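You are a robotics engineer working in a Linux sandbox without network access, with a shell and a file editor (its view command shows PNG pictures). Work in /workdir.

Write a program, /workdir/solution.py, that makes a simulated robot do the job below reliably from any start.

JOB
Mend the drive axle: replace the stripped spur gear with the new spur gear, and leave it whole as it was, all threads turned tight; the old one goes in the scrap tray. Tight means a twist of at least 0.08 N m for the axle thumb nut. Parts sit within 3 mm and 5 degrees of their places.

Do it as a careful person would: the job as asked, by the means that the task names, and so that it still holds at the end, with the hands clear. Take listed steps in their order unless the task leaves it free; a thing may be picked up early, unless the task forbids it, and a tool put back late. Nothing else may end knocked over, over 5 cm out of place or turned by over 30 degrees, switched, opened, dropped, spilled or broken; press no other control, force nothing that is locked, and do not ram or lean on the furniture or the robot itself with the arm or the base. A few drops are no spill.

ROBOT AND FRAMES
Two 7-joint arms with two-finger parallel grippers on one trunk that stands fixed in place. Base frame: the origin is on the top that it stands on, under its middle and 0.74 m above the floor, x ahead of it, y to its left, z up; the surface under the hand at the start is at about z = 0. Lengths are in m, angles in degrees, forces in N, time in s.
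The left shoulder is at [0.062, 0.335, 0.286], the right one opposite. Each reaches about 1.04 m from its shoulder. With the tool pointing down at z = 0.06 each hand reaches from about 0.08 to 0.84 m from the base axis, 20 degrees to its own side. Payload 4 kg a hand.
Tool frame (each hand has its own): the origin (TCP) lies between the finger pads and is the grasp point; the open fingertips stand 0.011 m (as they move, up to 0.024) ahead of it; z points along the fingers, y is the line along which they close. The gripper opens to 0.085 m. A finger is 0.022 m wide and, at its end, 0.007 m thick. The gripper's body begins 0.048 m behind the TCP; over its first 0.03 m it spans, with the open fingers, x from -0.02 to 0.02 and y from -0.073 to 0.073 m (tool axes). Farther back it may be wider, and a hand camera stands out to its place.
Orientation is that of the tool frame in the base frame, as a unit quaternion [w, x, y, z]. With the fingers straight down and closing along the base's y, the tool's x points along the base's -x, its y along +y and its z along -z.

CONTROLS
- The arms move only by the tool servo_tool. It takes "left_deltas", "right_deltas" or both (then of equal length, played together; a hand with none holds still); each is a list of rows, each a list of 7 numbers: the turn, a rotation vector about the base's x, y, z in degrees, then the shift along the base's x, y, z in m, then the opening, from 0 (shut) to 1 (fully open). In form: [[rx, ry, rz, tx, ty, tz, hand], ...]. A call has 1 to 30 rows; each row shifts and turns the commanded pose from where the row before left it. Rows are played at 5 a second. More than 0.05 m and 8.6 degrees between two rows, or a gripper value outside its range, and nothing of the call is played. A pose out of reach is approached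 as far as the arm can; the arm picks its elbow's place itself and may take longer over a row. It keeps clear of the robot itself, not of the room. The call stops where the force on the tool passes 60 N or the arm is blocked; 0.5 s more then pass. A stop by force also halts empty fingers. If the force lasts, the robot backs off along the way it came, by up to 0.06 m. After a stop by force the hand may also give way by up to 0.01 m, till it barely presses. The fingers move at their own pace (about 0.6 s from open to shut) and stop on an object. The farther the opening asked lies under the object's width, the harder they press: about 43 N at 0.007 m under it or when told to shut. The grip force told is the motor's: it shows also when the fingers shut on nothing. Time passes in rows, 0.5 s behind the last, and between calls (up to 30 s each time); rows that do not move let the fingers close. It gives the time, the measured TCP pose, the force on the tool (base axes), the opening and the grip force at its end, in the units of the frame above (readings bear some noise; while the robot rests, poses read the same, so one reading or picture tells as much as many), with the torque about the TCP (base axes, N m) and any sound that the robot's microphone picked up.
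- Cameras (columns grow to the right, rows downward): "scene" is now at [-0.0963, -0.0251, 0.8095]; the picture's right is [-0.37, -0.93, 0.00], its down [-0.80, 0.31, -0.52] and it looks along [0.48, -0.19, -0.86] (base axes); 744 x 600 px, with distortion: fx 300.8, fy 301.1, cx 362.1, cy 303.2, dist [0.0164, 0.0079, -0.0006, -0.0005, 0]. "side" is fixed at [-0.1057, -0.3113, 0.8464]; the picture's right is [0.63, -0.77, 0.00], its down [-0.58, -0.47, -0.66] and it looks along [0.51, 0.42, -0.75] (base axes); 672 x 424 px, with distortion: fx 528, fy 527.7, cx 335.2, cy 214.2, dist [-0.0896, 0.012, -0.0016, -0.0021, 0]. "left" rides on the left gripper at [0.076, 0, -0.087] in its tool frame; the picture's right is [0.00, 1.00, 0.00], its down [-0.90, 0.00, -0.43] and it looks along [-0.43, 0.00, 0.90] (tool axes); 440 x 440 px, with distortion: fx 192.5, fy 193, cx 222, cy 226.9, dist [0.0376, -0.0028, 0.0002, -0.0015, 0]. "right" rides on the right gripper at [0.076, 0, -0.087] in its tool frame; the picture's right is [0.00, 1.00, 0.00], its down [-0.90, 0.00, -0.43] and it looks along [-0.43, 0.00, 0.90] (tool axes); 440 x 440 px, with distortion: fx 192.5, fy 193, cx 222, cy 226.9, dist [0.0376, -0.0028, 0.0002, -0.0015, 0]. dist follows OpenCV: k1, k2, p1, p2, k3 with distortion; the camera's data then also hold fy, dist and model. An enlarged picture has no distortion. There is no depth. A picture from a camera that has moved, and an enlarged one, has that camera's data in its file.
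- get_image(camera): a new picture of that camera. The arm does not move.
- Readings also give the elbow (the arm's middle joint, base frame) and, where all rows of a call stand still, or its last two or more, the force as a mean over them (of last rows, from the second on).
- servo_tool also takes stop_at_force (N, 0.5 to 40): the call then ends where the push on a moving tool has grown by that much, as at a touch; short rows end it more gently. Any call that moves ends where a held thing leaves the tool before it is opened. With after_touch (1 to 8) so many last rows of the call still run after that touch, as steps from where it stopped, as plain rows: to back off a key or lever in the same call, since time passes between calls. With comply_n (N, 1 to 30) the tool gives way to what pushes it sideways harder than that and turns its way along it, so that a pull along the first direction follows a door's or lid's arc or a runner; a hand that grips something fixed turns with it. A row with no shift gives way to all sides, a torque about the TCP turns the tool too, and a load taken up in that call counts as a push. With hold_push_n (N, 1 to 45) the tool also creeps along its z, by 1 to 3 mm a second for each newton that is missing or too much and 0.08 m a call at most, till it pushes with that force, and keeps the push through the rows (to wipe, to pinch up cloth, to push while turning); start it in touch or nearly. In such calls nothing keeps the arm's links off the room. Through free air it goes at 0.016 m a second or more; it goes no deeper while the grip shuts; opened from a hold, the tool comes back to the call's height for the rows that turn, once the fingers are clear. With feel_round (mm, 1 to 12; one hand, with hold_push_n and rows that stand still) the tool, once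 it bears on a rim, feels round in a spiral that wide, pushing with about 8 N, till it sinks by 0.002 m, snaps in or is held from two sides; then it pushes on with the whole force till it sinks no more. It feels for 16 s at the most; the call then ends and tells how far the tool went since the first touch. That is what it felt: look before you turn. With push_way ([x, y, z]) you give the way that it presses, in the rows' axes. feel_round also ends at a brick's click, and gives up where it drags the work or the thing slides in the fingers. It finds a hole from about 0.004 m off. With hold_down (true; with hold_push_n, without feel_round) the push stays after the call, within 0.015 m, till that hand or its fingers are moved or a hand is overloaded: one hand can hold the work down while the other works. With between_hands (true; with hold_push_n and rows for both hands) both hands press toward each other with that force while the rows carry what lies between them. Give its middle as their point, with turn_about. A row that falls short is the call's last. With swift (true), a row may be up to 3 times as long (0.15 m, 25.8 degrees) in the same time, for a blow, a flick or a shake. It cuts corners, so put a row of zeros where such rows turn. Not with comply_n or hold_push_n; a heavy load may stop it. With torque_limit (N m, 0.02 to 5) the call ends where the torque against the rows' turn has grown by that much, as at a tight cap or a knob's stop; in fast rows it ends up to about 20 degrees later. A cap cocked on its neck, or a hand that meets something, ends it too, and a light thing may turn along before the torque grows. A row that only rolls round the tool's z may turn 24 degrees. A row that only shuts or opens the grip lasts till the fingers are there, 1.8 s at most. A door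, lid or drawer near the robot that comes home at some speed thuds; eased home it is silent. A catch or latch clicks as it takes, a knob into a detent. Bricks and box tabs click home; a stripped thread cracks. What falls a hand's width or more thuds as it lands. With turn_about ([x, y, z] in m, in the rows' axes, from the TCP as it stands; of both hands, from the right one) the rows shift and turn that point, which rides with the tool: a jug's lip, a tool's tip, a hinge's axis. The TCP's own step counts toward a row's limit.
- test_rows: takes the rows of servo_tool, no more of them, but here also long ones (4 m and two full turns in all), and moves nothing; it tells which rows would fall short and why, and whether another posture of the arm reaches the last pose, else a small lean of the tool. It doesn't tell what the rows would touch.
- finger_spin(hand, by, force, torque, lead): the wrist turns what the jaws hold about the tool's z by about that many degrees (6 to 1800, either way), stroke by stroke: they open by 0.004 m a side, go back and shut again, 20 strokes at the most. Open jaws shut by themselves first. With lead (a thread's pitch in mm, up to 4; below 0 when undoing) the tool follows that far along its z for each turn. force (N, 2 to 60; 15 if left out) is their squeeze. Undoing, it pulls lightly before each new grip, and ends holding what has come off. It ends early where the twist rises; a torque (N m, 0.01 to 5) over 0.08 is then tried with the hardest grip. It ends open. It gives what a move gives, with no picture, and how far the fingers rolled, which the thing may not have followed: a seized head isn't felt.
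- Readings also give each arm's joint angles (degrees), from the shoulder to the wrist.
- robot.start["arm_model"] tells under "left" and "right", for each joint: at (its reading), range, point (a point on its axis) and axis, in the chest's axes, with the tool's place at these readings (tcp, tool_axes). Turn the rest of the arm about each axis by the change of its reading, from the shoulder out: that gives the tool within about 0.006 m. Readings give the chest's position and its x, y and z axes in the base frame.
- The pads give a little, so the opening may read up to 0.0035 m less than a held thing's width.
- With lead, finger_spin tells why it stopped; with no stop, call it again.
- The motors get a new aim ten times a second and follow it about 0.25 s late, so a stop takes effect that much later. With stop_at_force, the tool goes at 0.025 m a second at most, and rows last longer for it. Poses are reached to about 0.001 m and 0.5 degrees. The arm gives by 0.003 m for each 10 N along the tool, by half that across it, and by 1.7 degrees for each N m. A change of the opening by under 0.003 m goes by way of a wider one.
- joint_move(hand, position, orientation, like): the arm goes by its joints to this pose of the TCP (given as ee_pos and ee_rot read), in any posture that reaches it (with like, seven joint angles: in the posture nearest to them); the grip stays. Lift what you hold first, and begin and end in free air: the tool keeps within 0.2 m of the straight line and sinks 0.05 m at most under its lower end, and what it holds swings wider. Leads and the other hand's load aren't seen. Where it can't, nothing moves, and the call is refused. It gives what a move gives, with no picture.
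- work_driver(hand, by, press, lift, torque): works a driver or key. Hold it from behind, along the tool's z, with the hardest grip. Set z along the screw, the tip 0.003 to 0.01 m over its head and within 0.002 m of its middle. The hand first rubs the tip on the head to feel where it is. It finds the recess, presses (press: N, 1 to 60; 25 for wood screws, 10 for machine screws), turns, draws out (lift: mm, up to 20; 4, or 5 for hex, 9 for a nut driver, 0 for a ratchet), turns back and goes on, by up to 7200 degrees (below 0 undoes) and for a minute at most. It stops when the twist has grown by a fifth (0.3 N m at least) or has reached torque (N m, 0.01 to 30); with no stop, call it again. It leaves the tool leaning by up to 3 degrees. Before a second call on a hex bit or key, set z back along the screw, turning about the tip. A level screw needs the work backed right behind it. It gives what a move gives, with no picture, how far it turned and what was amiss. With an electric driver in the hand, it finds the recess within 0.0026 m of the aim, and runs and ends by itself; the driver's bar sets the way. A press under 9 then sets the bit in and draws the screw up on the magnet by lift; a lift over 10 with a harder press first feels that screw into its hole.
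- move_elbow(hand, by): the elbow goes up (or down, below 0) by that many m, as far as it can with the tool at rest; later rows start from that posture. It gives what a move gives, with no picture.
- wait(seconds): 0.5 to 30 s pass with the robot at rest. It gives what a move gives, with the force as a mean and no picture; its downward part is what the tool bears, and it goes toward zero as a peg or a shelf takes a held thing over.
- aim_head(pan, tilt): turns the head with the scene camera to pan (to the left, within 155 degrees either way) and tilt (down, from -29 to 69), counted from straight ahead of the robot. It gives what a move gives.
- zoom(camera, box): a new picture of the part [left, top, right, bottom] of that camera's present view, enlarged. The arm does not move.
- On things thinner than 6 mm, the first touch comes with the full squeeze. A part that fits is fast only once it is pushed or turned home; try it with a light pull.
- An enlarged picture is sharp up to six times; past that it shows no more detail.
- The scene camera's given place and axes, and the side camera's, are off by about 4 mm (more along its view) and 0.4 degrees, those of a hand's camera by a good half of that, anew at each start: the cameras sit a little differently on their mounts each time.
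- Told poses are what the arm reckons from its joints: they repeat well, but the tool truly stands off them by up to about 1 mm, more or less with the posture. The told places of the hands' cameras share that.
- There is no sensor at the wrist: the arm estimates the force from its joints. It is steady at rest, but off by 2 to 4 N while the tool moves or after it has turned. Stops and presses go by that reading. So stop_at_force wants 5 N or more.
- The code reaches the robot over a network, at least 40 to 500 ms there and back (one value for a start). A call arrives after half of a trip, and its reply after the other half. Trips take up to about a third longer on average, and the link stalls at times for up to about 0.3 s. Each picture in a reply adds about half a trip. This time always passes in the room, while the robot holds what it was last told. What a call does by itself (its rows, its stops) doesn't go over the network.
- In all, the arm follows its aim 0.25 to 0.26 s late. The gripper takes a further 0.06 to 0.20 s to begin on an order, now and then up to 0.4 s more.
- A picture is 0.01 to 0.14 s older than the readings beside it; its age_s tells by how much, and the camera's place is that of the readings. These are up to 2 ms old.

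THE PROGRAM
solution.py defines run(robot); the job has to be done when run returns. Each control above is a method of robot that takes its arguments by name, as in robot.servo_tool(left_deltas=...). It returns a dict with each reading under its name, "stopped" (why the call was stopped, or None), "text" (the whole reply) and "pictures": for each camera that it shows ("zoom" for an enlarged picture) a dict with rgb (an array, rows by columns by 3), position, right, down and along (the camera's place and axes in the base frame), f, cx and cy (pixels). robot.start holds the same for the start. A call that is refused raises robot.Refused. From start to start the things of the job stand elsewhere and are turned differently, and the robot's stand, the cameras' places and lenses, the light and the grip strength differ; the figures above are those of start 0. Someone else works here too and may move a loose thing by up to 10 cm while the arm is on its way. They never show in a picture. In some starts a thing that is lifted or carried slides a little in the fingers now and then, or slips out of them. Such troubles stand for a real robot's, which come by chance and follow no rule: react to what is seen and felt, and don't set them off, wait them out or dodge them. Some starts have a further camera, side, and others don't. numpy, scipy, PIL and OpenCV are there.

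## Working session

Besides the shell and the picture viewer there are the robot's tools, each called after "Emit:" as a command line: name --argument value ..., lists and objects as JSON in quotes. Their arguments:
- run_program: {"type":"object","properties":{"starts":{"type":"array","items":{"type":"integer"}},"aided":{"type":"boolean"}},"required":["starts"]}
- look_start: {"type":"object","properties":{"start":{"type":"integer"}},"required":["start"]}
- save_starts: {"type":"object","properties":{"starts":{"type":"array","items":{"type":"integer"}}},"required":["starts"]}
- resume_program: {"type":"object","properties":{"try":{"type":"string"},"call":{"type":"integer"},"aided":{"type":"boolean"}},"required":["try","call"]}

Start 0 reads:
clock: 0.0
left_ee_pos: [0.3591, 0.1156, 0.3902]
left_ee_rot: [0.001, -0.004, 1.0, -0.002]
left_contact_force: [0.0, 0.0, 0.0]
left_torque: [0.0, 0.0, 0.0]
left_opening: 0.0851
left_grasp_force: 0.1
left_joint angles: [17.1, 8.3, -21.8, 82.9, 3.0, 89.1, 140.9]
left_elbow: [0.1169, 0.3189, 0.703]
right_ee_pos: [0.4257, -0.175, 0.3408]
right_ee_rot: [0.0, 0.001, 1.0, 0.001]
right_contact_force: [0.0, 0.0, 0.0]
right_torque: [0.0, 0.0, 0.0]
right_opening: 0.0851
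right_grasp_force: 0.2
right_joint angles: [-11.2, 16.9, -46.0, 85.7, 12.1, 82.5, 144.8]
right_elbow: [0.174, -0.36, 0.6902]
chest position: [0.0001, 0.0, 0.2858]
chest axes: [[1.0, 0.0004, 0.0], [-0.0004, 1.0, 0.0], [0.0, 0.0, 1.0]]
head pan, tilt: [-21.5, 59.0]
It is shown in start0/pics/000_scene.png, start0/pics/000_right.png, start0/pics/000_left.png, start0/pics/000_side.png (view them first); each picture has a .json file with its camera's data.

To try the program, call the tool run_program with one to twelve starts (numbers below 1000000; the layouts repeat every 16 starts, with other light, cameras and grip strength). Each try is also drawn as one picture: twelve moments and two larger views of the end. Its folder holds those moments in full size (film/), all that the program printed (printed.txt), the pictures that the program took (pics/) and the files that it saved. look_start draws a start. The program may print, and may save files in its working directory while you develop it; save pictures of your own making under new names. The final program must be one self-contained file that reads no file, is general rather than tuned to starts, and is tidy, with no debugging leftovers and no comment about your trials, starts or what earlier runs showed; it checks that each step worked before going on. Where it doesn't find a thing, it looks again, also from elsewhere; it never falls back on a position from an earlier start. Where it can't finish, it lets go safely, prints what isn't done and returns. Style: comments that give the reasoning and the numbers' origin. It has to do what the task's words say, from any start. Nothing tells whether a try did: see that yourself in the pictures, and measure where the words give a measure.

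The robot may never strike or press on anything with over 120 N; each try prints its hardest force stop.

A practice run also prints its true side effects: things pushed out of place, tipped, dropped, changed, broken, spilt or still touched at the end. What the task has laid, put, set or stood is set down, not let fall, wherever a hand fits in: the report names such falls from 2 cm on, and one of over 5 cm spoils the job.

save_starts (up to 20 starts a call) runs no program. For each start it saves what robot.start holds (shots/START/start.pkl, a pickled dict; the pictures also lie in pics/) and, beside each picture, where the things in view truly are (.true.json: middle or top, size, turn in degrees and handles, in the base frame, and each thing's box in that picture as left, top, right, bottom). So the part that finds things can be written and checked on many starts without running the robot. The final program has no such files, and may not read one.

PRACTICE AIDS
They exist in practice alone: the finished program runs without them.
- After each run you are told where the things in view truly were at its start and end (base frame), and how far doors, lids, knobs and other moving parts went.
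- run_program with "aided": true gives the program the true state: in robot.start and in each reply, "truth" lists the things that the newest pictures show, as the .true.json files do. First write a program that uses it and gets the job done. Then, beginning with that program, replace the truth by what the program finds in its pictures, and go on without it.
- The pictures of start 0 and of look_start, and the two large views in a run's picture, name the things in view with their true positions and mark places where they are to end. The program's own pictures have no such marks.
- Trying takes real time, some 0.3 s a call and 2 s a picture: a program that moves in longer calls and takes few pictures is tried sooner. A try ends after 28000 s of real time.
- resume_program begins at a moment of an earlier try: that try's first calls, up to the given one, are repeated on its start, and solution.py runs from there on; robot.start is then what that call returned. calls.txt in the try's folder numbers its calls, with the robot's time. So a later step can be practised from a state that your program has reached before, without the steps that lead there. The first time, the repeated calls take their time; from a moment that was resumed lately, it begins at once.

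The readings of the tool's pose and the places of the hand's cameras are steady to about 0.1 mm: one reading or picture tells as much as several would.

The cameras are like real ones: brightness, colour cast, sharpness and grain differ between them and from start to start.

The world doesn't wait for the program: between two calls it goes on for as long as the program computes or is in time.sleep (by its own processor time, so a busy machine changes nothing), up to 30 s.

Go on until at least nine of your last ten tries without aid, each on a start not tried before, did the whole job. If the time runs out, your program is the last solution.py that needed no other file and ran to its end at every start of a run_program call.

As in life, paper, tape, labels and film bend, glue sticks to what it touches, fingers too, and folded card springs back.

```bash
cd /workdir; ls -laR . | head -50; cat start0/pics/*.json; nproc; free -g; python3 -c "import cv2, scipy, numpy; print(cv2.__version__, scipy.__version__, numpy.__version__)"; pip list 2>/dev/null
```

```text
.:
total 16
drwxr-xr-x  4 agent agent 4096 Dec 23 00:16 .
drwxr-xr-x 22 root  root  4096 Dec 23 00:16 ..
drwxr-xr-x  2 agent agent 4096 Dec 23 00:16 pics
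drwxr-xr-x  3 agent agent 4096 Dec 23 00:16 start0

./pics:
total 8
drwxr-xr-x 2 agent agent 4096 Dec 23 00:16 .
drwxr-xr-x 4 agent agent 4096 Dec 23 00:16 ..

./start0:
total 12
drwxr-xr-x 3 agent agent 4096 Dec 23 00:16 .
drwxr-xr-x 4 agent agent 4096 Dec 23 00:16 ..
drwxr-xr-x 2 agent agent 4096 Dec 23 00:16 pics

./start0/pics:
total 1576
drwxr-xr-x 2 agent agent   4096 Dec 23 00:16 .
drwxr-xr-x 3 agent agent   4096 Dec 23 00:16 ..
-rw-r--r-- 1 agent agent    272 Jan  1  1970 000_left.json
-rw-r--r-- 1 agent agent 233509 Jan  1  1970 000_left.png
-rw-r--r-- 1 agent agent    275 Jan  1  1970 000_right.json
-rw-r--r-- 1 agent agent 258721 Jan  1  1970 000_right.png
-rw-r--r-- 1 agent agent    279 Jan  1  1970 000_scene.json
-rw-r--r-- 1 agent agent 687642 Jan  1  1970 000_scene.png
-rw-r--r-- 1 agent agent    279 Jan  1  1970 000_side.json
-rw-r--r-- 1 agent agent 400027 Jan  1  1970 000_side.png
{"position": [0.2825, 0.1148, 0.4767], "right": [-0.006, 1.0, -0.0037], "down": [0.9014, 0.007, 0.433], "along": [0.433, -0.0006, -0.9014], "f": 192.5, "cx": 222.0, "cy": 226.9, "fy": 193.0, "dist": [0.0376, -0.0028, 0.0002, -0.0015, 0], "model": "radial", "age_s": 0.027}{"position": [0.3495, -0.1744, 0.4279], "right": [0.0025, 1.0, 0.0012], "down": [0.9023, -0.0028, 0.4311], "along": [0.4311, 0.0001, -0.9023], "f": 192.5, "cx": 222.0, "cy": 226.9, "fy": 193.0, "dist": [0.0376, -0.0028, 0.0002, -0.0015, 0], "model": "radial", "age_s": 0.031}{"position": [-0.0963, -0.0251, 0.8095], "right": [-0.3662, -0.9305, 0.0], "down": [-0.7976, 0.3139, -0.515], "along": [0.4793, -0.1886, -0.8572], "f": 300.8, "cx": 362.1, "cy": 303.2, "fy": 301.1, "dist": [0.0164, 0.0079, -0.0006, -0.0005, 0], "model": "radial", "age_s": 0.036}{"position": [-0.1057, -0.3113, 0.8464], "right": [0.6345, -0.7729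, 0.0], "down": [-0.5777, -0.4743, -0.6643], "along": [0.5134, 0.4215, -0.7475], "f": 528.0, "cx": 335.2, "cy": 214.2, "fy": 527.7, "dist": [-0.0896, 0.012, -0.0016, -0.0021, 0], "model": "radial", "age_s": 0.104}2
               total        used        free      shared  buff/cache   available
Mem:               3           0           3           0           0           3
Swap:              0           0           0
4.12.0 1.16.1 2.3.5
```

View /workdir/start0/pics/000_scene.png

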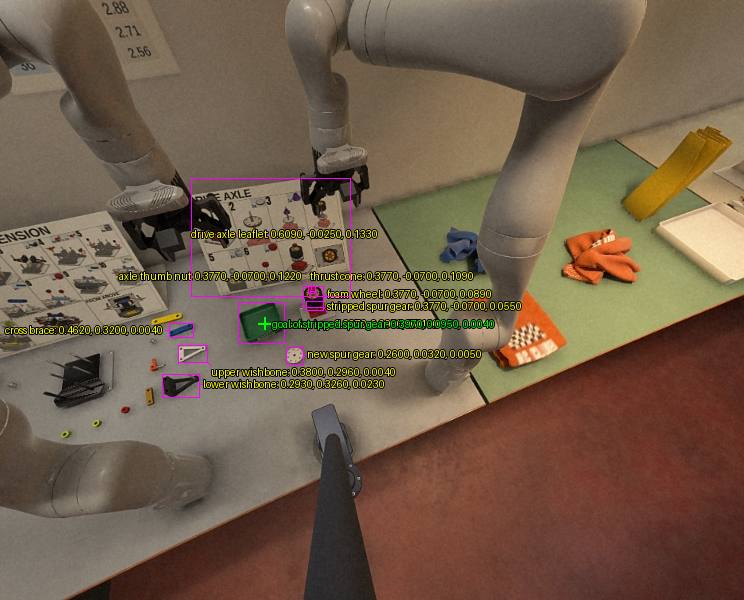

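View /workdir/start0/pics/000_right.png

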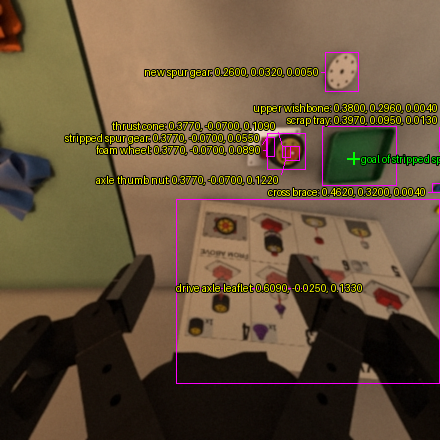

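View /workdir/start0/pics/000_left.png

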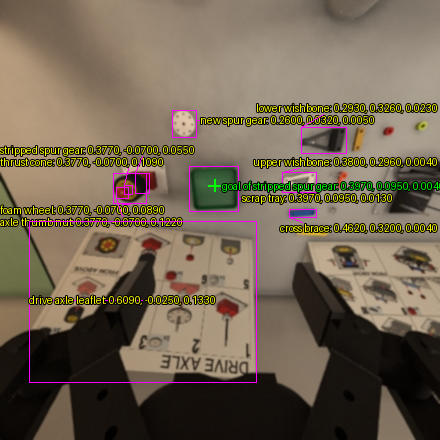

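View /workdir/start0/pics/000_side.png

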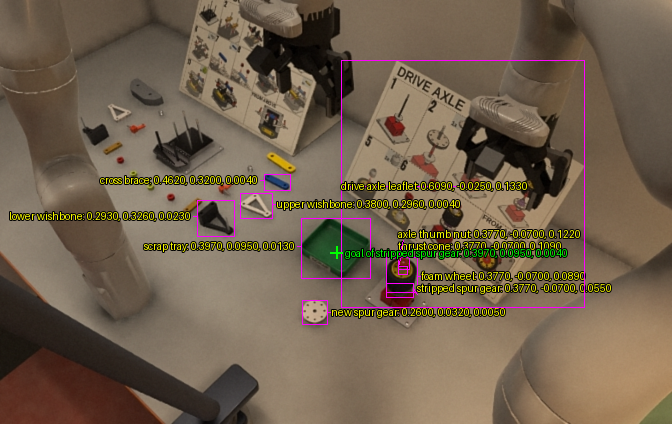

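Emit:
save_starts --starts '[0,1,2,3,4,5,6,7,8,9,10,11,12,13,14,15]'

```text
shots/0: start.pkl, pics/000_scene.true.json, pics/000_right.true.json, pics/000_left.true.json, pics/000_side.true.json
shots/1: start.pkl, pics/000_scene.true.json, pics/000_right.true.json, pics/000_left.true.json, pics/000_side.true.json
shots/2: start.pkl, pics/000_scene.true.json, pics/000_right.true.json, pics/000_left.true.json, pics/000_side.true.json
shots/3: start.pkl, pics/000_scene.true.json, pics/000_right.true.json, pics/000_left.true.json, pics/000_side.true.json
shots/4: start.pkl, pics/000_scene.true.json, pics/000_right.true.json, pics/000_left.true.json, pics/000_side.true.json
shots/5: start.pkl, pics/000_scene.true.json, pics/000_right.true.json, pics/000_left.true.json, pics/000_side.true.json
shots/6: start.pkl, pics/000_scene.true.json, pics/000_right.true.json, pics/000_left.true.json, pics/000_side.true.json
shots/7: start.pkl, pics/000_scene.true.json, pics/000_right.true.json, pics/000_left.true.json, pics/000_side.true.json
shots/8: start.pkl, pics/000_scene.true.json, pics/000_right.true.json, pics/000_left.true.json, pics/000_side.true.json
shots/9: start.pkl, pics/000_scene.true.json, pics/000_right.true.json, pics/000_left.true.json, pics/000_side.true.json
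shots/10: start.pkl, pics/000_scene.true.json, pics/000_right.true.json, pics/000_left.true.json, pics/000_side.true.json
shots/11: start.pkl, pics/000_scene.true.json, pics/000_right.true.json, pics/000_left.true.json, pics/000_side.true.json
shots/12: start.pkl, pics/000_scene.true.json, pics/000_right.true.json, pics/000_left.true.json, pics/000_side.true.json
shots/13: start.pkl, pics/000_scene.true.json, pics/000_right.true.json, pics/000_left.true.json, pics/000_side.true.json
shots/14: start.pkl, pics/000_scene.true.json, pics/000_right.true.json, pics/000_left.true.json, pics/000_side.true.json
shots/15: start.pkl, pics/000_scene.true.json, pics/000_right.true.json, pics/000_left.true.json, pics/000_side.true.json
```

```bash
cd /workdir; ls shots/0/pics; cat shots/0/pics/000_scene.true.json; echo; python3 -c "
import pickle
s=pickle.load(open('shots/0/start.pkl','rb'))
for k,v in s.items():
    if k=='pictures':
        for c,p in v.items(): print(c,{kk:(vv if kk!='rgb' else vv.shape) for kk,vv in p.items()})
    else: print(k,v)
"
```

```text
000_left.json
000_left.png
000_left.true.json
000_right.json
000_right.png
000_right.true.json
000_scene.json
000_scene.png
000_scene.true.json
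000_side.json
000_side.png
000_side.true.json
{"time_s": 0.0, "things": [{"name": "new spur gear", "centre": [0.26, 0.032, 0.005], "size": [0.048, 0.048, 0.01], "yaw": 86.0, "tilt": 0, "foot_top_z": [0.0, 0.01], "box": [286, 347, 303, 364]}, {"name": "foam wheel", "centre": [0.377, -0.07, 0.089], "size": [0.052, 0.052, 0.034], "yaw": -90.0, "tilt": 0, "foot_top_z": [0.072, 0.106], "box": [303, 286, 323, 307]}, {"name": "thrust cone", "centre": [0.377, -0.07, 0.109], "size": [0.015, 0.015, 0.014], "yaw": -90.0, "tilt": 0, "foot_top_z": [0.102, 0.116], "box": [310, 291, 316, 296]}, {"name": "axle thumb nut", "centre": [0.377, -0.07, 0.122], "size": [0.017, 0.017, 0.011], "yaw": -90.0, "tilt": 0, "foot_top_z": [0.117, 0.128], "box": [308, 286, 315, 293]}, {"name": "stripped spur gear", "centre": [0.377, -0.07, 0.055], "size": [0.048, 0.048, 0.01], "yaw": -90.0, "tilt": 0, "foot_top_z": [0.05, 0.06], "box": [306, 301, 323, 310]}, {"name": "scrap", "top": [0.397, 0.095, 0.004], "size": [0.104, 0.094], "yaw": -87.0}, {"name": "drive axle leaflet", "centre": [0.609, -0.025, 0.133], "size": [0.42, 0.193, 0.265], "yaw": -98.0, "tilt": 0, "foot_top_z": [0.0, 0.265], "box": [191, 178, 350, 296]}, {"name": "scrap tray", "centre": [0.397, 0.095, 0.013], "size": [0.11, 0.1, 0.025], "yaw": -87.0, "tilt": 0, "foot_top_z": [0.0, 0.025], "box": [238, 302, 284, 343]}, {"name": "upper wishbone", "centre": [0.38, 0.296, 0.004], "size": [0.072, 0.046, 0.008], "yaw": -94.0, "tilt": 0, "foot_top_z": [0.0, 0.008], "box": [178, 345, 207, 362]}, {"name": "lower wishbone", "centre": [0.293, 0.326, 0.023], "size": [0.072, 0.046, 0.045], "yaw": -87.0, "tilt": 0, "foot_top_z": [0.0, 0.045], "box": [162, 374, 199, 397]}, {"name": "cross brace", "centre": [0.462, 0.32, 0.004], "size": [0.066, 0.016, 0.008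], "yaw": -85.0, "tilt": 0, "foot_top_z": [0.0, 0.008], "box": [169, 323, 193, 337]}]}
stopped None
text clock: 0.0
left_ee_pos: [0.3591, 0.1156, 0.3902]
left_ee_rot: [0.001, -0.004, 1.0, -0.002]
left_contact_force: [0.0, 0.0, 0.0]
left_torque: [0.0, 0.0, 0.0]
left_opening: 0.0851
left_grasp_force: 0.1
left_joint angles: [17.1, 8.3, -21.8, 82.9, 3.0, 89.1, 140.9]
left_elbow: [0.1169, 0.3189, 0.703]
right_ee_pos: [0.4257, -0.175, 0.3408]
right_ee_rot: [0.0, 0.001, 1.0, 0.001]
right_contact_force: [0.0, 0.0, 0.0]
right_torque: [0.0, 0.0, 0.0]
right_opening: 0.0851
right_grasp_force: 0.2
right_joint angles: [-11.2, 16.9, -46.0, 85.7, 12.1, 82.5, 144.8]
right_elbow: [0.174, -0.36, 0.6902]
chest position: [0.0001, 0.0, 0.2858]
chest axes: [[1.0, 0.0004, 0.0], [-0.0004, 1.0, 0.0], [0.0, 0.0, 1.0]]
head pan, tilt: [-21.5, 59.0]
clock 0.0
left_ee_pos [0.3591, 0.1156, 0.3902]
left_ee_rot [0.001, -0.004, 1.0, -0.002]
left_contact_force [0.0, 0.0, 0.0]
left_torque [0.0, 0.0, 0.0]
left_opening 0.0851
left_grasp_force 0.1
left_joint angles [17.1, 8.3, -21.8, 82.9, 3.0, 89.1, 140.9]
left_elbow [0.1169, 0.3189, 0.703]
right_ee_pos [0.4257, -0.175, 0.3408]
right_ee_rot [0.0, 0.001, 1.0, 0.001]
right_contact_force [0.0, 0.0, 0.0]
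right_torque [0.0, 0.0, 0.0]
right_opening 0.0851
right_grasp_force 0.2
right_joint angles [-11.2, 16.9, -46.0, 85.7, 12.1, 82.5, 144.8]
right_elbow [0.174, -0.36, 0.6902]
chest position [0.0001, 0.0, 0.2858]
chest axes [[1.0, 0.0004, 0.0], [-0.0004, 1.0, 0.0], [0.0, 0.0, 1.0]]
head pan, tilt [-21.5, 59.0]
scene {'position': array([-0.0963, -0.0251,  0.8095]), 'right': array([-0.3662, -0.9305,  0.    ]), 'down': array([-0.7976,  0.3139, -0.515 ]), 'along': array([ 0.4793, -0.1886, -0.8572]), 'f': 300.8, 'cx': 362.1, 'cy': 303.2, 'fy': 301.1, 'dist': array([ 0.0164,  0.0079, -0.0006, -0.0005,  0.    ]), 'model': 'radial', 'age_s': 0.036, 'rgb': (600, 744, 3)}
right {'position': array([ 0.3495, -0.1744,  0.4279]), 'right': array([0.0025, 1.    , 0.0012]), 'down': array([ 0.9023, -0.0028,  0.4311]), 'along': array([ 4.311e-01,  1.000e-04, -9.023e-01]), 'f': 192.5, 'cx': 222.0, 'cy': 226.9, 'fy': 193.0, 'dist': array([ 0.0376, -0.0028,  0.0002, -0.0015,  0.    ]), 'model': 'radial', 'age_s': 0.031, 'rgb': (440, 440, 3)}
left {'position': array([0.2825, 0.1148, 0.4767]), 'right': array([-0.006 ,  1.    , -0.0037]), 'down': array([0.9014, 0.007 , 0.433 ]), 'along': array([ 4.330e-01, -6.000e-04, -9.014e-01]), 'f': 192.5, 'cx': 222.0, 'cy': 226.9, 'fy': 193.0, 'dist': array([ 0.0376, -0.0028,  0.0002, -0.0015,  0.    ]), 'model': 'radial', 'age_s': 0.027, 'rgb': (440, 440, 3)}
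side {'position': array([-0.1057, -0.3113,  0.8464]), 'right': array([ 0.6345, -0.7729,  0.    ]), 'down': array([-0.5777, -0.4743, -0.6643]), 'along': array([ 0.5134,  0.4215, -0.7475]), 'f': 528.0, 'cx': 335.2, 'cy': 214.2, 'fy': 527.7, 'dist': array([-0.0896,  0.012 , -0.0016, -0.0021,  0.    ]), 'model': 'radial', 'age_s': 0.104, 'rgb': (424, 672, 3)}
arm_model {'left': {'at': [17.08, 8.26, -21.79, 82.94, 2.95, 89.14, 140.94], 'range': [[-175.0, 175.0], [-126.0, 126.0], [-175.0, 175.0], [2.0, 145.0], [-175.0, 175.0], [-117.0, 117.0], [-175.0, 175.0]], 'point': [[0.06, 0.33, -0.1283], [0.0616, 0.3351, 0.0], [0.0923, 0.3324, 0.2082], [0.1172, 0.3185, 0.4168], [0.2759, 0.1833, 0.4149], [0.3585, 0.1169, 0.4137], [0.3588, 0.1161, 0.2463]], 'axis': [[0.0, 0.0, -1.0], [0.2937, 0.9559, 0.0], [0.1373, -0.0422, 0.9896], [0.6238, 0.7798, -0.0533], [0.7805, -0.6251, -0.0107], [0.6251, 0.7805, -0.0018], [0.0022, -0.0041, -1.0]], 'slides': [False, False, False, False, False, False, False], 'tcp': [0.3591, 0.1155, 0.1042], 'tool_axes': [[-1.0, -0.0064, -0.0022], [-0.0064, 1.0, -0.0041], [0.0022, -0.0041, -1.0]]}, 'right': {'at': [-11.24, 16.89, -46.0, 85.71, 12.12, 82.5, 144.77], 'range': [[-175.0, 175.0], [-126.0, 126.0], [-175.0, 175.0], [2.0, 145.0], [-175.0, 175.0], [-117.0, 117.0], [-175.0, 175.0]], 'point': [[0.06, -0.33, -0.1283], [0.059, -0.3353, 0.0], [0.1177, -0.3534, 0.2013], [0.1742, -0.3602, 0.404], [0.3398, -0.2361, 0.3783], [0.4256, -0.1756, 0.3645], [0.4256, -0.1753, 0.1971]], 'axis': [[0.0, 0.0, 1.0], [0.195, 0.9808, 0.0], [-0.2849, 0.0566, -0.9569], [-0.5397, 0.8155, 0.209], [-0.8112, -0.5701, 0.1297], [-0.5749, 0.8182, 0.0008], [-0.0002, -0.0011, 1.0]], 'slides': [False, False, False, False, False, False, False], 'tcp': [0.4256, -0.1751, 0.055], 'tool_axes': [[-1.0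, 0.0023, -0.0002], [0.0023, 1.0, 0.0011], [0.0002, 0.0011, -1.0]]}}
```

```bash
cd /workdir; python3 -c "
import pickle,json,glob
for i in range(16):
    s=pickle.load(open(f'shots/{i}/start.pkl','rb'))
    print(i, list(s['pictures']), s['left_ee_pos'], s['right_ee_pos'], s.get('head pan, tilt'), s['chest position'])
    seen={}
    for f in glob.glob(f'shots/{i}/pics/*.true.json'):
        t=json.load(open(f))
        t=t if isinstance(t,list) else t.get('things',t)
        for o in t:
            seen[o['name']]={k:v for k,v in o.items() if k not in('name','box')}
    for k,v in sorted(seen.items()): print('    ',k,v)
" | head -150
```

```text
0 ['scene', 'right', 'left', 'side'] [0.3591, 0.1156, 0.3902] [0.4257, -0.175, 0.3408] [-21.5, 59.0] [0.0001, 0.0, 0.2858]
     axle thumb nut {'centre': [0.377, -0.07, 0.122], 'size': [0.017, 0.017, 0.011], 'yaw': -90.0, 'tilt': 0, 'foot_top_z': [0.117, 0.128]}
     cross brace {'centre': [0.462, 0.32, 0.004], 'size': [0.066, 0.016, 0.008], 'yaw': -85.0, 'tilt': 0, 'foot_top_z': [0.0, 0.008]}
     drive axle leaflet {'centre': [0.609, -0.025, 0.133], 'size': [0.42, 0.193, 0.265], 'yaw': -98.0, 'tilt': 0, 'foot_top_z': [0.0, 0.265]}
     foam wheel {'centre': [0.377, -0.07, 0.089], 'size': [0.052, 0.052, 0.034], 'yaw': -90.0, 'tilt': 0, 'foot_top_z': [0.072, 0.106]}
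     lower wishbone {'centre': [0.293, 0.326, 0.023], 'size': [0.072, 0.046, 0.045], 'yaw': -87.0, 'tilt': 0, 'foot_top_z': [0.0, 0.045]}
     new spur gear {'centre': [0.26, 0.032, 0.005], 'size': [0.048, 0.048, 0.01], 'yaw': 86.0, 'tilt': 0, 'foot_top_z': [0.0, 0.01]}
     scrap {'top': [0.397, 0.095, 0.004], 'size': [0.104, 0.094], 'yaw': -87.0}
     scrap tray {'centre': [0.397, 0.095, 0.013], 'size': [0.11, 0.1, 0.025], 'yaw': -87.0, 'tilt': 0, 'foot_top_z': [0.0, 0.025]}
     stripped spur gear {'centre': [0.377, -0.07, 0.055], 'size': [0.048, 0.048, 0.01], 'yaw': -90.0, 'tilt': 0, 'foot_top_z': [0.05, 0.06]}
     thrust cone {'centre': [0.377, -0.07, 0.109], 'size': [0.015, 0.015, 0.014], 'yaw': -90.0, 'tilt': 0, 'foot_top_z': [0.102, 0.116]}
     upper wishbone {'centre': [0.38, 0.296, 0.004], 'size': [0.072, 0.046, 0.008], 'yaw': -94.0, 'tilt': 0, 'foot_top_z': [0.0, 0.008]}
1 ['scene', 'right', 'left', 'side'] [0.3706, 0.0675, 0.3758] [0.3527, -0.2951, 0.387] [2.0, 64.7] [-0.0002, 0.0001, 0.2859]
     axle thumb nut {'centre': [0.277, -0.07, 0.122], 'size': [0.017, 0.017, 0.011], 'yaw': -90.0, 'tilt': 0, 'foot_top_z': [0.117, 0.128]}
     cross brace {'centre': [0.362, 0.32, 0.004], 'size': [0.066, 0.016, 0.008], 'yaw': -85.0, 'tilt': 0, 'foot_top_z': [0.0, 0.008]}
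     drive axle leaflet {'centre': [0.512, -0.142, 0.133], 'size': [0.42, 0.193, 0.265], 'yaw': -86.0, 'tilt': 0, 'foot_top_z': [0.0, 0.265]}
     drive hub {'centre': [0.277, -0.07, 0.07], 'size': [0.027, 0.027, 0.019], 'yaw': -90.0, 'tilt': 0, 'foot_top_z': [0.06, 0.079]}
     foam wheel {'centre': [0.277, -0.07, 0.089], 'size': [0.052, 0.052, 0.034], 'yaw': -90.0, 'tilt': 0, 'foot_top_z': [0.072, 0.106]}
     new spur gear {'centre': [0.275, -0.211, 0.005], 'size': [0.048, 0.048, 0.01], 'yaw': 56.0, 'tilt': 0, 'foot_top_z': [0.0, 0.01]}
     scrap {'top': [0.297, 0.095, 0.004], 'size': [0.104, 0.094], 'yaw': -87.0}
     scrap tray {'centre': [0.297, 0.095, 0.013], 'size': [0.11, 0.1, 0.025], 'yaw': -87.0, 'tilt': 0, 'foot_top_z': [0.0, 0.025]}
     stripped spur gear {'centre': [0.277, -0.07, 0.055], 'size': [0.048, 0.048, 0.01], 'yaw': -90.0, 'tilt': 0, 'foot_top_z': [0.05, 0.06]}
     thrust cone {'centre': [0.277, -0.07, 0.109], 'size': [0.015, 0.015, 0.014], 'yaw': -90.0, 'tilt': 0, 'foot_top_z': [0.102, 0.116]}
     upper wishbone {'centre': [0.28, 0.296, 0.004], 'size': [0.072, 0.046, 0.008], 'yaw': -94.0, 'tilt': 0, 'foot_top_z': [0.0, 0.008]}
2 ['scene', 'right', 'left', 'side'] [0.5392, -0.0693, 0.2865] [0.3311, -0.3177, 0.3861] [-40.6, 57.5] [0.0, -0.0002, 0.2857]
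     axle thumb nut {'centre': [0.277, -0.12, 0.122], 'size': [0.017, 0.017, 0.011], 'yaw': -90.0, 'tilt': 0, 'foot_top_z': [0.117, 0.128]}
     drive axle leaflet {'centre': [0.508, 0.003, 0.133], 'size': [0.42, 0.193, 0.265], 'yaw': -85.0, 'tilt': 0, 'foot_top_z': [0.0, 0.265]}
     foam wheel {'centre': [0.277, -0.12, 0.089], 'size': [0.052, 0.052, 0.034], 'yaw': -90.0, 'tilt': 0, 'foot_top_z': [0.072, 0.106]}
     new spur gear {'centre': [0.282, -0.051, 0.005], 'size': [0.048, 0.048, 0.01], 'yaw': -91.0, 'tilt': 2, 'foot_top_z': [0.0, 0.011]}
     scrap {'top': [0.28, -0.235, 0.004], 'size': [0.104, 0.094], 'yaw': -19.0}
     scrap tray {'centre': [0.28, -0.235, 0.013], 'size': [0.11, 0.1, 0.025], 'yaw': -19.0, 'tilt': 0, 'foot_top_z': [0.0, 0.025]}
     stripped spur gear {'centre': [0.277, -0.12, 0.055], 'size': [0.048, 0.048, 0.01], 'yaw': -90.0, 'tilt': 0, 'foot_top_z': [0.05, 0.06]}
     thrust cone {'centre': [0.277, -0.12, 0.109], 'size': [0.015, 0.015, 0.014], 'yaw': -90.0, 'tilt': 0, 'foot_top_z': [0.102, 0.116]}
3 ['scene', 'right', 'left', 'side'] [0.3635, 0.0967, 0.3766] [0.4961, -0.3171, 0.3236] [2.4, 59.1] [0.0001, -0.0, 0.2858]
     axle thumb nut {'centre': [0.327, -0.07, 0.122], 'size': [0.017, 0.017, 0.011], 'yaw': -90.0, 'tilt': 0, 'foot_top_z': [0.117, 0.128]}
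     cross brace {'centre': [0.412, 0.32, 0.004], 'size': [0.066, 0.016, 0.008], 'yaw': -85.0, 'tilt': 0, 'foot_top_z': [0.0, 0.008]}
     drive axle leaflet {'centre': [0.561, 0.039, 0.133], 'size': [0.42, 0.193, 0.265], 'yaw': -85.0, 'tilt': 0, 'foot_top_z': [0.0, 0.265]}
     foam wheel {'centre': [0.327, -0.07, 0.089], 'size': [0.052, 0.052, 0.034], 'yaw': -90.0, 'tilt': 0, 'foot_top_z': [0.072, 0.106]}
     new spur gear {'centre': [0.35, -0.268, 0.005], 'size': [0.048, 0.048, 0.01], 'yaw': 35.0, 'tilt': 0, 'foot_top_z': [0.0, 0.01]}
     scrap {'top': [0.347, 0.095, 0.004], 'size': [0.104, 0.094], 'yaw': -87.0}
     scrap tray {'centre': [0.347, 0.095, 0.013], 'size': [0.11, 0.1, 0.025], 'yaw': -87.0, 'tilt': 0, 'foot_top_z': [0.0, 0.025]}
     stripped spur gear {'centre': [0.327, -0.07, 0.055], 'size': [0.048, 0.048, 0.01], 'yaw': -90.0, 'tilt': 0, 'foot_top_z': [0.05, 0.06]}
     thrust cone {'centre': [0.327, -0.07, 0.109], 'size': [0.015, 0.015, 0.014], 'yaw': -90.0, 'tilt': 0, 'foot_top_z': [0.102, 0.116]}
     upper wishbone {'centre': [0.33, 0.296, 0.004], 'size': [0.072, 0.046, 0.008], 'yaw': -94.0, 'tilt': 0, 'foot_top_z': [0.0, 0.008]}
4 ['scene', 'right', 'left', 'side'] [0.4579, 0.0383, 0.3618] [0.3684, -0.2753, 0.3591] [-0.9, 57.8] [-0.0, 0.0, 0.2857]
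     axle thumb nut {'centre': [0.377, -0.12, 0.122], 'size': [0.017, 0.017, 0.011], 'yaw': -90.0, 'tilt': 0, 'foot_top_z': [0.117, 0.128]}
     cross brace {'centre': [0.462, 0.27, 0.004], 'size': [0.066, 0.016, 0.008], 'yaw': -85.0, 'tilt': 0, 'foot_top_z': [0.0, 0.008]}
     drive axle leaflet {'centre': [0.624, -0.034, 0.133], 'size': [0.42, 0.193, 0.265], 'yaw': -86.0, 'tilt': 0, 'foot_top_z': [0.0, 0.265]}
     foam wheel {'centre': [0.377, -0.12, 0.089], 'size': [0.052, 0.052, 0.034], 'yaw': -90.0, 'tilt': 0, 'foot_top_z': [0.072, 0.106]}
     new spur gear {'centre': [0.46, -0.146, 0.005], 'size': [0.048, 0.048, 0.01], 'yaw': -131.0, 'tilt': 0, 'foot_top_z': [0.0, 0.01]}
     scrap {'top': [0.397, 0.045, 0.004], 'size': [0.104, 0.094], 'yaw': -87.0}
     scrap tray {'centre': [0.397, 0.045, 0.013], 'size': [0.11, 0.1, 0.025], 'yaw': -87.0, 'tilt': 0, 'foot_top_z': [0.0, 0.025]}
     stripped spur gear {'centre': [0.377, -0.12, 0.055], 'size': [0.048, 0.048, 0.01], 'yaw': -90.0, 'tilt': 0, 'foot_top_z': [0.05, 0.06]}
     thrust cone {'centre': [0.377, -0.12, 0.109], 'size': [0.015, 0.015, 0.014], 'yaw': -90.0, 'tilt': 0, 'foot_top_z': [0.102, 0.116]}
     upper wishbone {'centre': [0.38, 0.246, 0.004], 'size': [0.072, 0.046, 0.008], 'yaw': -94.0, 'tilt': 0, 'foot_top_z': [0.0, 0.008]}
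5 ['scene', 'right', 'left', 'side'] [0.4527, 0.0805, 0.3703] [0.462, -0.2871, 0.352] [-12.5, 46.9] [-0.0002, -0.0001, 0.2857]
     axle thumb nut {'centre': [0.377, -0.12, 0.122], 'size': [0.017, 0.017, 0.011], 'yaw': -90.0, 'tilt': 0, 'foot_top_z': [0.117, 0.128]}
     bumper plate {'centre': [0.514, 0.305, 0.004], 'size': [0.084, 0.02, 0.008], 'yaw': -93.0, 'tilt': 0, 'foot_top_z': [0.0, 0.008]}
     cross brace {'centre': [0.462, 0.27, 0.004], 'size': [0.066, 0.016, 0.008], 'yaw': -85.0, 'tilt': 0, 'foot_top_z': [0.0, 0.008]}
     drive axle leaflet {'centre': [0.601, -0.053, 0.133], 'size': [0.42, 0.193, 0.265], 'yaw': -95.0, 'tilt': 0, 'foot_top_z': [0.0, 0.265]}
     foam wheel {'centre': [0.377, -0.12, 0.089], 'size': [0.052, 0.052, 0.034], 'yaw': -90.0, 'tilt': 0, 'foot_top_z': [0.072, 0.106]}
     lower wishbone {'centre': [0.293, 0.276, 0.023], 'size': [0.072, 0.046, 0.045], 'yaw': -87.0, 'tilt': 0, 'foot_top_z': [0.0, 0.045]}
     new spur gear {'centre': [0.436, -0.196, 0.005], 'size': [0.048, 0.048, 0.01], 'yaw': 55.0, 'tilt': 0, 'foot_top_z': [0.0, 0.01]}
     scrap {'top': [0.397, 0.045, 0.004], 'size': [0.104, 0.094], 'yaw': -87.0}
     scrap tray {'centre': [0.397, 0.045, 0.013], 'size': [0.11, 0.1, 0.025], 'yaw': -87.0, 'tilt': 0, 'foot_top_z': [0.0, 0.025]}
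     stripped spur gear {'centre': [0.377, -0.12, 0.055], 'size': [0.048, 0.048, 0.01], 'yaw': -90.0, 'tilt': 0, 'foot_top_z': [0.05, 0.06]}
     thrust cone {'centre': [0.377, -0.12, 0.109], 'size': [0.015, 0.015, 0.014], 'yaw': -90.0, 'tilt': 0, 'foot_top_z': [0.102, 0.116]}
     upper wishbone {'centre': [0.38, 0.246, 0.004], 'size': [0.072, 0.046, 0.008], 'yaw': -94.0, 'tilt': 0, 'foot_top_z': [0.0, 0.008]}
6 ['scene', 'right', 'left', 'side'] [0.3571, 0.1181, 0.3748] [0.4623, -0.2861, 0.3583] [16.2, 68.8] [-0.0, -0.0001, 0.2858]
     axle thumb nut {'centre': [0.175, 0.005, 0.122], 'size': [0.017, 0.017, 0.011], 'yaw': -45.0, 'tilt': 0, 'foot_top_z': [0.117, 0.128]}
     blue pit towel {'centre': [0.585, -0.386, 0.021], 'corners': [[0.531, -0.477, 0.024], [0.574, -0.498, 0.002], [0.695, -0.284, 0.001], [0.527, -0.292, 0.005]], 'top_z': 0.066, 'own_corners': [[0.533, -0.385, 0.001], [0.574, -0.498, 0.002], [0.695, -0.284, 0.001], [0.517, -0.302, 0.001]], 'lies_open': 0.26}
     drive axle leaflet {'centre': [0.364, 0.165, 0.133], 'size': [0.42, 0.193, 0.265], 'yaw': -47.0, 'tilt': 0, 'foot_top_z': [0.0, 0.265]}
     foam wheel {'centre': [0.175, 0.005, 0.089], 'size': [0.052, 0.052, 0.034], 'yaw': -45.0, 'tilt': 0, 'foot_top_z': [0.072, 0.106]}
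     folded club t-shirt {'centre': [0.361, -0.542, 0.01], 'size': [0.215, 0.244, 0.021], 'yaw': -46.0, 'tilt': 0, 'foot_top_z': [-0.002, 0.022]}
     new spur gear {'centre': [0.228, -0.254, 0.005], 'size': [0.048, 0.048, 0.01], 'yaw': 69.0, 'tilt': 0, 'foot_top_z': [0.0, 0.01]}
     scrap {'top': [0.072, 0.136, 0.004], 'size': [0.104, 0.094], 'yaw': -42.0}
     stripped spur gear {'centre': [0.175, 0.005, 0.055], 'size': [0.048, 0.048, 0.01], 'yaw': -45.0, 'tilt': 0, 'foot_top_z': [0.05, 0.06]}
     thrust cone {'centre': [0.175, 0.005, 0.109], 'size': [0.015, 0.015, 0.014], 'yaw': -45.0, 'tilt': 0, 'foot_top_z': [0.102, 0.116]}
7 ['scene', 'right', 'left', 'side'] [0.3707, 0.0651, 0.4081] [0.3224, -0.1937, 0.4008] [0.2, 64.5] [0.0, 0.0001, 0.2858]
     axle thumb nut {'centre': [0.277, -0.07, 0.122], 'size': [0.017, 0.017, 0.011], 'yaw': -90.0, 'tilt': 0, 'foot_top_z': [0.117, 0.128]}
     drive axle leaflet {'centre': [0.532, -0.16, 0.133], 'size': [0.42, 0.193, 0.265], 'yaw': -86.0, 'tilt': 0, 'foot_top_z': [0.0, 0.265]}
     foam wheel {'centre': [0.277, -0.07, 0.089], 'size': [0.052, 0.052, 0.034], 'yaw': -90.0, 'tilt': 0, 'foot_top_z': [0.072, 0.106]}
     new spur gear {'centre': [0.363, -0.112, 0.005], 'size': [0.048, 0.048, 0.01], 'yaw': 64.0, 'tilt': 0, 'foot_top_z': [0.0, 0.01]}
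     scrap {'top': [0.297, 0.095, 0.004], 'size': [0.104, 0.094], 'yaw': -87.0}
     scrap tray {'centre': [0.297, 0.095, 0.013], 'size': [0.11, 0.1, 0.025], 'yaw': -87.0, 'tilt': 0, 'foot_top_z': [0.0, 0.025]}
     stripped spur gear {'centre': [0.277, -0.07, 0.055], 'size': [0.048, 0.048, 0.01], 'yaw': -90.0, 'tilt': 0, 'foot_top_z': [0.05, 0.06]}
     thrust cone {'centre': [0.277, -0.07, 0.109], 'size': [0.015, 0.015, 0.014], 'yaw': -90.0, 'tilt': 0, 'foot_top_z': [0.102, 0.116]}
8 ['scene', 'right', 'left', 'side'] [0.3671, 0.0809, 0.3894] [0.4068, -0.2143, 0.3382] [9.0, 63.2] [-0.0, -0.0, 0.2859]
     axle thumb nut {'centre': [0.277, -0.07, 0.122], 'size': [0.017, 0.017, 0.011], 'yaw': -90.0, 'tilt': 0, 'foot_top_z': [0.117, 0.128]}
     drive axle leaflet {'centre': [0.532, -0.098, 0.133], 'size': [0.42, 0.193, 0.265], 'yaw': -91.0, 'tilt': 0, 'foot_top_z': [0.0, 0.265]}
     foam wheel {'centre': [0.277, -0.07, 0.089], 'size': [0.052, 0.052, 0.034], 'yaw': -90.0, 'tilt': 0, 'foot_top_z': [0.072, 0.106]}
     new spur gear {'centre': [0.384, -0.107, 0.005], 'size': [0.048, 0.048, 0.01], 'yaw': 16.0, 'tilt': 0, 'foot_top_z': [0.0, 0.01]}
     scrap {'top': [0.297, 0.095, 0.004], 'size': [0.104, 0.094], 'yaw': -87.0}
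     scrap tray {'centre': [0.297, 0.095, 0.013], 'size': [0.11, 0.1, 0.025], 'yaw': -87.0, 'tilt': 0, 'foot_top_z': [0.0, 0.025]}
     stripped spur gear {'centre': [0.277, -0.07, 0.055], 'size': [0.048, 0.048, 0.01], 'yaw': -90.0, 'tilt': 0, 'foot_top_z': [0.05, 0.06]}
     thrust cone {'centre': [0.277, -0.07, 0.109], 'size': [0.015, 0.015, 0.014], 'yaw': -90.0, 'tilt': 0, 'foot_top_z': [0.102, 0.116]}
9 ['scene', 'right', 'left', 'side'] [0.3674, 0.0836, 0.3792] [0.3698, -0.2735, 0.4017] [-23.2, 60.4] [-0.0, -0.0001, 0.2857]
     axle thumb nut {'centre': [0.277, -0.07, 0.122], 'size': [0.017, 0.017, 0.011], 'yaw': -90.0, 'tilt': 0, 'foot_top_z': [0.117, 0.128]}
     cross brace {'centre': [0.362, 0.32, 0.004], 'size': [0.066, 0.016, 0.008], 'yaw': -85.0, 'tilt': 0, 'foot_top_z': [0.0, 0.008]}
     drive axle leaflet {'centre': [0.517, -0.06, 0.133], 'size': [0.42, 0.193, 0.265], 'yaw': -95.0, 'tilt': 0, 'foot_top_z': [0.0, 0.265]}
     foam wheel {'centre': [0.277, -0.07, 0.089], 'size': [0.052, 0.052, 0.034], 'yaw': -90.0, 'tilt': 0, 'foot_top_z': [0.072, 0.106]}
     new spur gear {'centre': [0.191, -0.159, 0.005], 'size': [0.048, 0.048, 0.01], 'yaw': 93.0, 'tilt': 0, 'foot_top_z': [0.0, 0.01]}
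     scrap {'top': [0.297, 0.095, 0.004], 'size': [0.104, 0.094], 'yaw': -87.0}
     scrap tray {'centre': [0.297, 0.095, 0.013], 'size': [0.11, 0.1, 0.025], 'yaw': -87.0, 'tilt': 0, 'foot_top_z': [0.0, 0.025]}
     stripped spur gear {'centre': [0.277, -0.07, 0.055], 'size': [0.048, 0.048, 0.01], 'yaw': -90.0, 'tilt': 0, 'foot_top_z': [0.05, 0.06]}
     thrust cone {'centre': [0.277, -0.07, 0.109], 'size': [0.015, 0.015, 0.014], 'yaw': -90.0, 'tilt': 0, 'foot_top_z': [0.102, 0.116]}
     upper wishbone {'centre': [0.28, 0.296, 0.004], 'size': [0.072, 0.046, 0.008], 'yaw': -94.0, 'tilt': 0, 'foot_top_z': [0.0, 0.008]}
10 ['scene', 'right', 'left', 'side'] [0.3615, 0.1044, 0.3968] [0.3225, -0.195, 0.3971] [-15.5, 65.5] [0.0, -0.0003, 0.286]
     axle thumb nut {'centre': [0.377, -0.07, 0.122], 'size': [0.017, 0.017, 0.011], 'yaw': -90.0, 'tilt': 0, 'foot_top_z': [0.117, 0.128]}
     drive axle leaflet {'centre': [0.604, -0.051, 0.133], 'size': [0.42, 0.193, 0.265], 'yaw': -82.0, 'tilt': 0, 'foot_top_z': [0.0, 0.265]}
     foam wheel {'centre': [0.377, -0.07, 0.089], 'size': [0.052, 0.052, 0.034], 'yaw': -90.0, 'tilt': 0, 'foot_top_z': [0.072, 0.106]}
     new spur gear {'centre': [0.256, -0.064, 0.005], 'size': [0.048, 0.048, 0.01], 'yaw': -128.0, 'tilt': 0, 'foot_top_z': [0.0, 0.01]}
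     scrap {'top': [0.397, 0.095, 0.004], 'size': [0.104, 0.094], 'yaw': -87.0}
     scrap tray {'centre': [0.397, 0.095, 0.013], 'size': [0.11, 0.1, 0.025], 'yaw': -87.0, 'tilt': 0, 'foot_top_z': [0.0, 0.025]}
     stripped spur gear {'centre': [0.377, -0.07, 0.055], 'size': [0.048, 0.048, 0.01], 'yaw': -90.0, 'tilt': 0, 'foot_top_z': [0.05, 0.06]}
     thrust cone {'centre': [0.377, -0.07, 0.109], 'size': [0.015, 0.015, 0.014], 'yaw': -90.0, 'tilt': 0, 'foot_top_z': [0.102, 0.116]}
     upper wishbone {'centre': [0.38, 0.296, 0.004], 'size': [0.072, 0.046, 0.008], 'yaw': -94.0, 'tilt': 0, 'foot_top_z': [0.0, 0.008]}
11 ['scene', 'right', 'left', 'side'] [0.4589, -0.0309, 0.3785] [0.4336, -0.4529, 0.3822] [-11.9, 61.8] [-0.0001, -0.0, 0.2859]
     axle thumb nut {'centre': [0.277, -0.17, 0.122], 'size': [0.017, 0.017, 0.011], 'yaw': -90.0, 'tilt': 0, 'foot_top_z': [0.117, 0.128]}
     drive axle leaflet {'centre': [0.515, -0.221, 0.133], 'size': [0.42, 0.193, 0.265], 'yaw': -85.0, 'tilt': 0, 'foot_top_z': [0.0, 0.265]}
     foam wheel {'centre': [0.277, -0.17, 0.089], 'size': [0.052, 0.052, 0.034], 'yaw': -90.0, 'tilt': 0, 'foot_top_z': [0.072, 0.106]}
     new spur gear {'centre': [0.216, -0.323, 0.005], 'size': [0.048, 0.048, 0.01], 'yaw': -113.0, 'tilt': 0, 'foot_top_z': [0.0, 0.01]}
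     scrap {'top': [0.297, -0.005, 0.004], 'size': [0.104, 0.094], 'yaw': -87.0}
     scrap tray {'centre': [0.297, -0.005, 0.013], 'size': [0.11, 0.1, 0.025], 'yaw': -87.0, 'tilt': 0, 'foot_top_z': [0.0, 0.025]}
     stripped spur gear {'centre': [0.277, -0.17, 0.055], 'size': [0.048, 0.048, 0.01], 'yaw': -90.0, 'tilt': 0, 'foot_top_z': [0.05, 0.06]}
     thrust cone {'centre': [0.277, -0.17, 0.109], 'size': [0.015, 0.015, 0.014], 'yaw': -90.0, 'tilt': 0, 'foot_top_z': [0.102, 0.116]}
12 ['scene', 'right', 'left', 'side'] [0.3695, -0.0697, 0.3956] [0.3942, -0.4309, 0.373] [-11.3, 66.0] [-0.0, -0.0001, 0.2856]
     axle thumb nut {'centre': [0.277, -0.12, 0.122], 'size': [0.017, 0.017, 0.011], 'yaw': -90.0, 'tilt': 0, 'foot_top_z': [0.117, 0.128]}
     blue pit towel {'centre': [0.291, -0.687, 0.021], 'corners': [[0.188, -0.713, 0.024], [0.205, -0.758, 0.002], [0.441, -0.692, 0.001], [0.317, -0.579, 0.005]], 'top_z': 0.066, 'own_corners': [[0.255, -0.649, 0.001], [0.205, -0.758, 0.002], [0.441, -0.692, 0.001], [0.302, -0.578, 0.001]], 'lies_open': 0.26}
     drive axle leaflet {'centre': [0.538, -0.105, 0.133], 'size': [0.42, 0.193, 0.265], 'yaw': -93.0, 'tilt': 0, 'foot_top_z': [0.0, 0.265]}
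     foam wheel {'centre': [0.277, -0.12, 0.089], 'size': [0.052, 0.052, 0.034], 'yaw': -90.0, 'tilt': 0, 'foot_top_z': [0.072, 0.106]}
     new spur gear {'centre': [0.304, -0.244, 0.005], 'size': [0.048, 0.048, 0.01], 'yaw': 160.0, 'tilt': 0, 'foot_top_z': [0.0, 0.01]}
     scrap {'top': [0.183, -0.185, 0.004], 'size': [0.104, 0.094], 'yaw': -164.0}
     scrap tray {'centre': [0.183, -0.185, 0.013], 'size': [0.11, 0.1, 0.025], 'yaw': -164.0, 'tilt': 0, 'foot_top_z': [0.0, 0.025]}
     stripped spur gear {'centre': [0.277, -0.12, 0.055], 'size': [0.048, 0.048, 0.01], 'yaw': -90.0, 'tilt': 0, 'foot_top_z': [0.05, 0.06]}
     thrust cone {'centre': [0.277, -0.12, 0.109], 'size': [0.015, 0.015, 0.014], 'yaw': -90.0, 'tilt': 0, 'foot_top_z': [0.102, 0.116]}
13 ['scene', 'right', 'left', 'side'] [0.361, 0.1056, 0.4003] [0.3391, -0.1635, 0.406] [-2.5, 58.8] [0.0, -0.0002, 0.2859]
     axle thumb nut {'centre': [0.377, -0.07, 0.122], 'size': [0.017, 0.017, 0.011], 'yaw': -90.0, 'tilt': 0, 'foot_top_z': [0.117, 0.128]}
     drive axle leaflet {'centre': [0.619, -0.162, 0.133], 'size': [0.42, 0.193, 0.265], 'yaw': -97.0, 'tilt': 0, 'foot_top_z': [0.0, 0.265]}
     foam wheel {'centre': [0.377, -0.07, 0.089], 'size': [0.052, 0.052, 0.034], 'yaw': -90.0, 'tilt': 0, 'foot_top_z': [0.072, 0.106]}
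     new spur gear {'centre': [0.25, -0.065, 0.005], 'size': [0.048, 0.048, 0.01], 'yaw': -175.0, 'tilt': 0, 'foot_top_z': [0.0, 0.01]}
     scrap {'top': [0.397, 0.095, 0.004], 'size': [0.104, 0.094], 'yaw': -87.0}
     scrap tray {'centre': [0.397, 0.095, 0.013], 'size': [0.11, 0.1, 0.025], 'yaw': -87.0, 'tilt': 0, 'foot_top_z': [0.0, 0.025]}
     stripped spur gear {'centre': [0.377, -0.07, 0.055], 'size': [0.048, 0.048, 0.01], 'yaw': -90.0, 'tilt': 0, 'foot_top_z': [0.05, 0.06]}
     thrust cone {'centre': [0.377, -0.07, 0.109], 'size': [0.015, 0.015, 0.014], 'yaw': -90.0, 'tilt': 0, 'foot_top_z': [0.102, 0.116]}
     upper wishbone {'centre': [0.38, 0.296, 0.004], 'size': [0.072, 0.046, 0.008], 'yaw': -94.0, 'tilt': 0, 'foot_top_z': [0.0, 0.008]}
14 ['scene', 'right', 'left', 'side'] [0.3679, 0.0769, 0.4041] [0.4342, -0.3264, 0.3845] [2.3, 63.0] [-0.0001, 0.0, 0.2858]
     axle thumb nut {'centre': [0.175, 0.005, 0.122], 'size': [0.017, 0.017, 0.011], 'yaw': -45.0, 'tilt': 0, 'foot_top_z': [0.117, 0.128]}
     blue pit towel {'centre': [0.585, -0.386, 0.021], 'corners': [[0.531, -0.477, 0.024], [0.574, -0.498, 0.002], [0.695, -0.284, 0.001], [0.527, -0.292, 0.005]], 'top_z': 0.066, 'own_corners': [[0.533, -0.385, 0.001], [0.574, -0.498, 0.002], [0.695, -0.284, 0.001], [0.517, -0.302, 0.001]], 'lies_open': 0.26}
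     drive axle leaflet {'centre': [0.34, 0.172, 0.133], 'size': [0.42, 0.193, 0.265], 'yaw': -44.0, 'tilt': 0, 'foot_top_z': [0.0, 0.265]}
```

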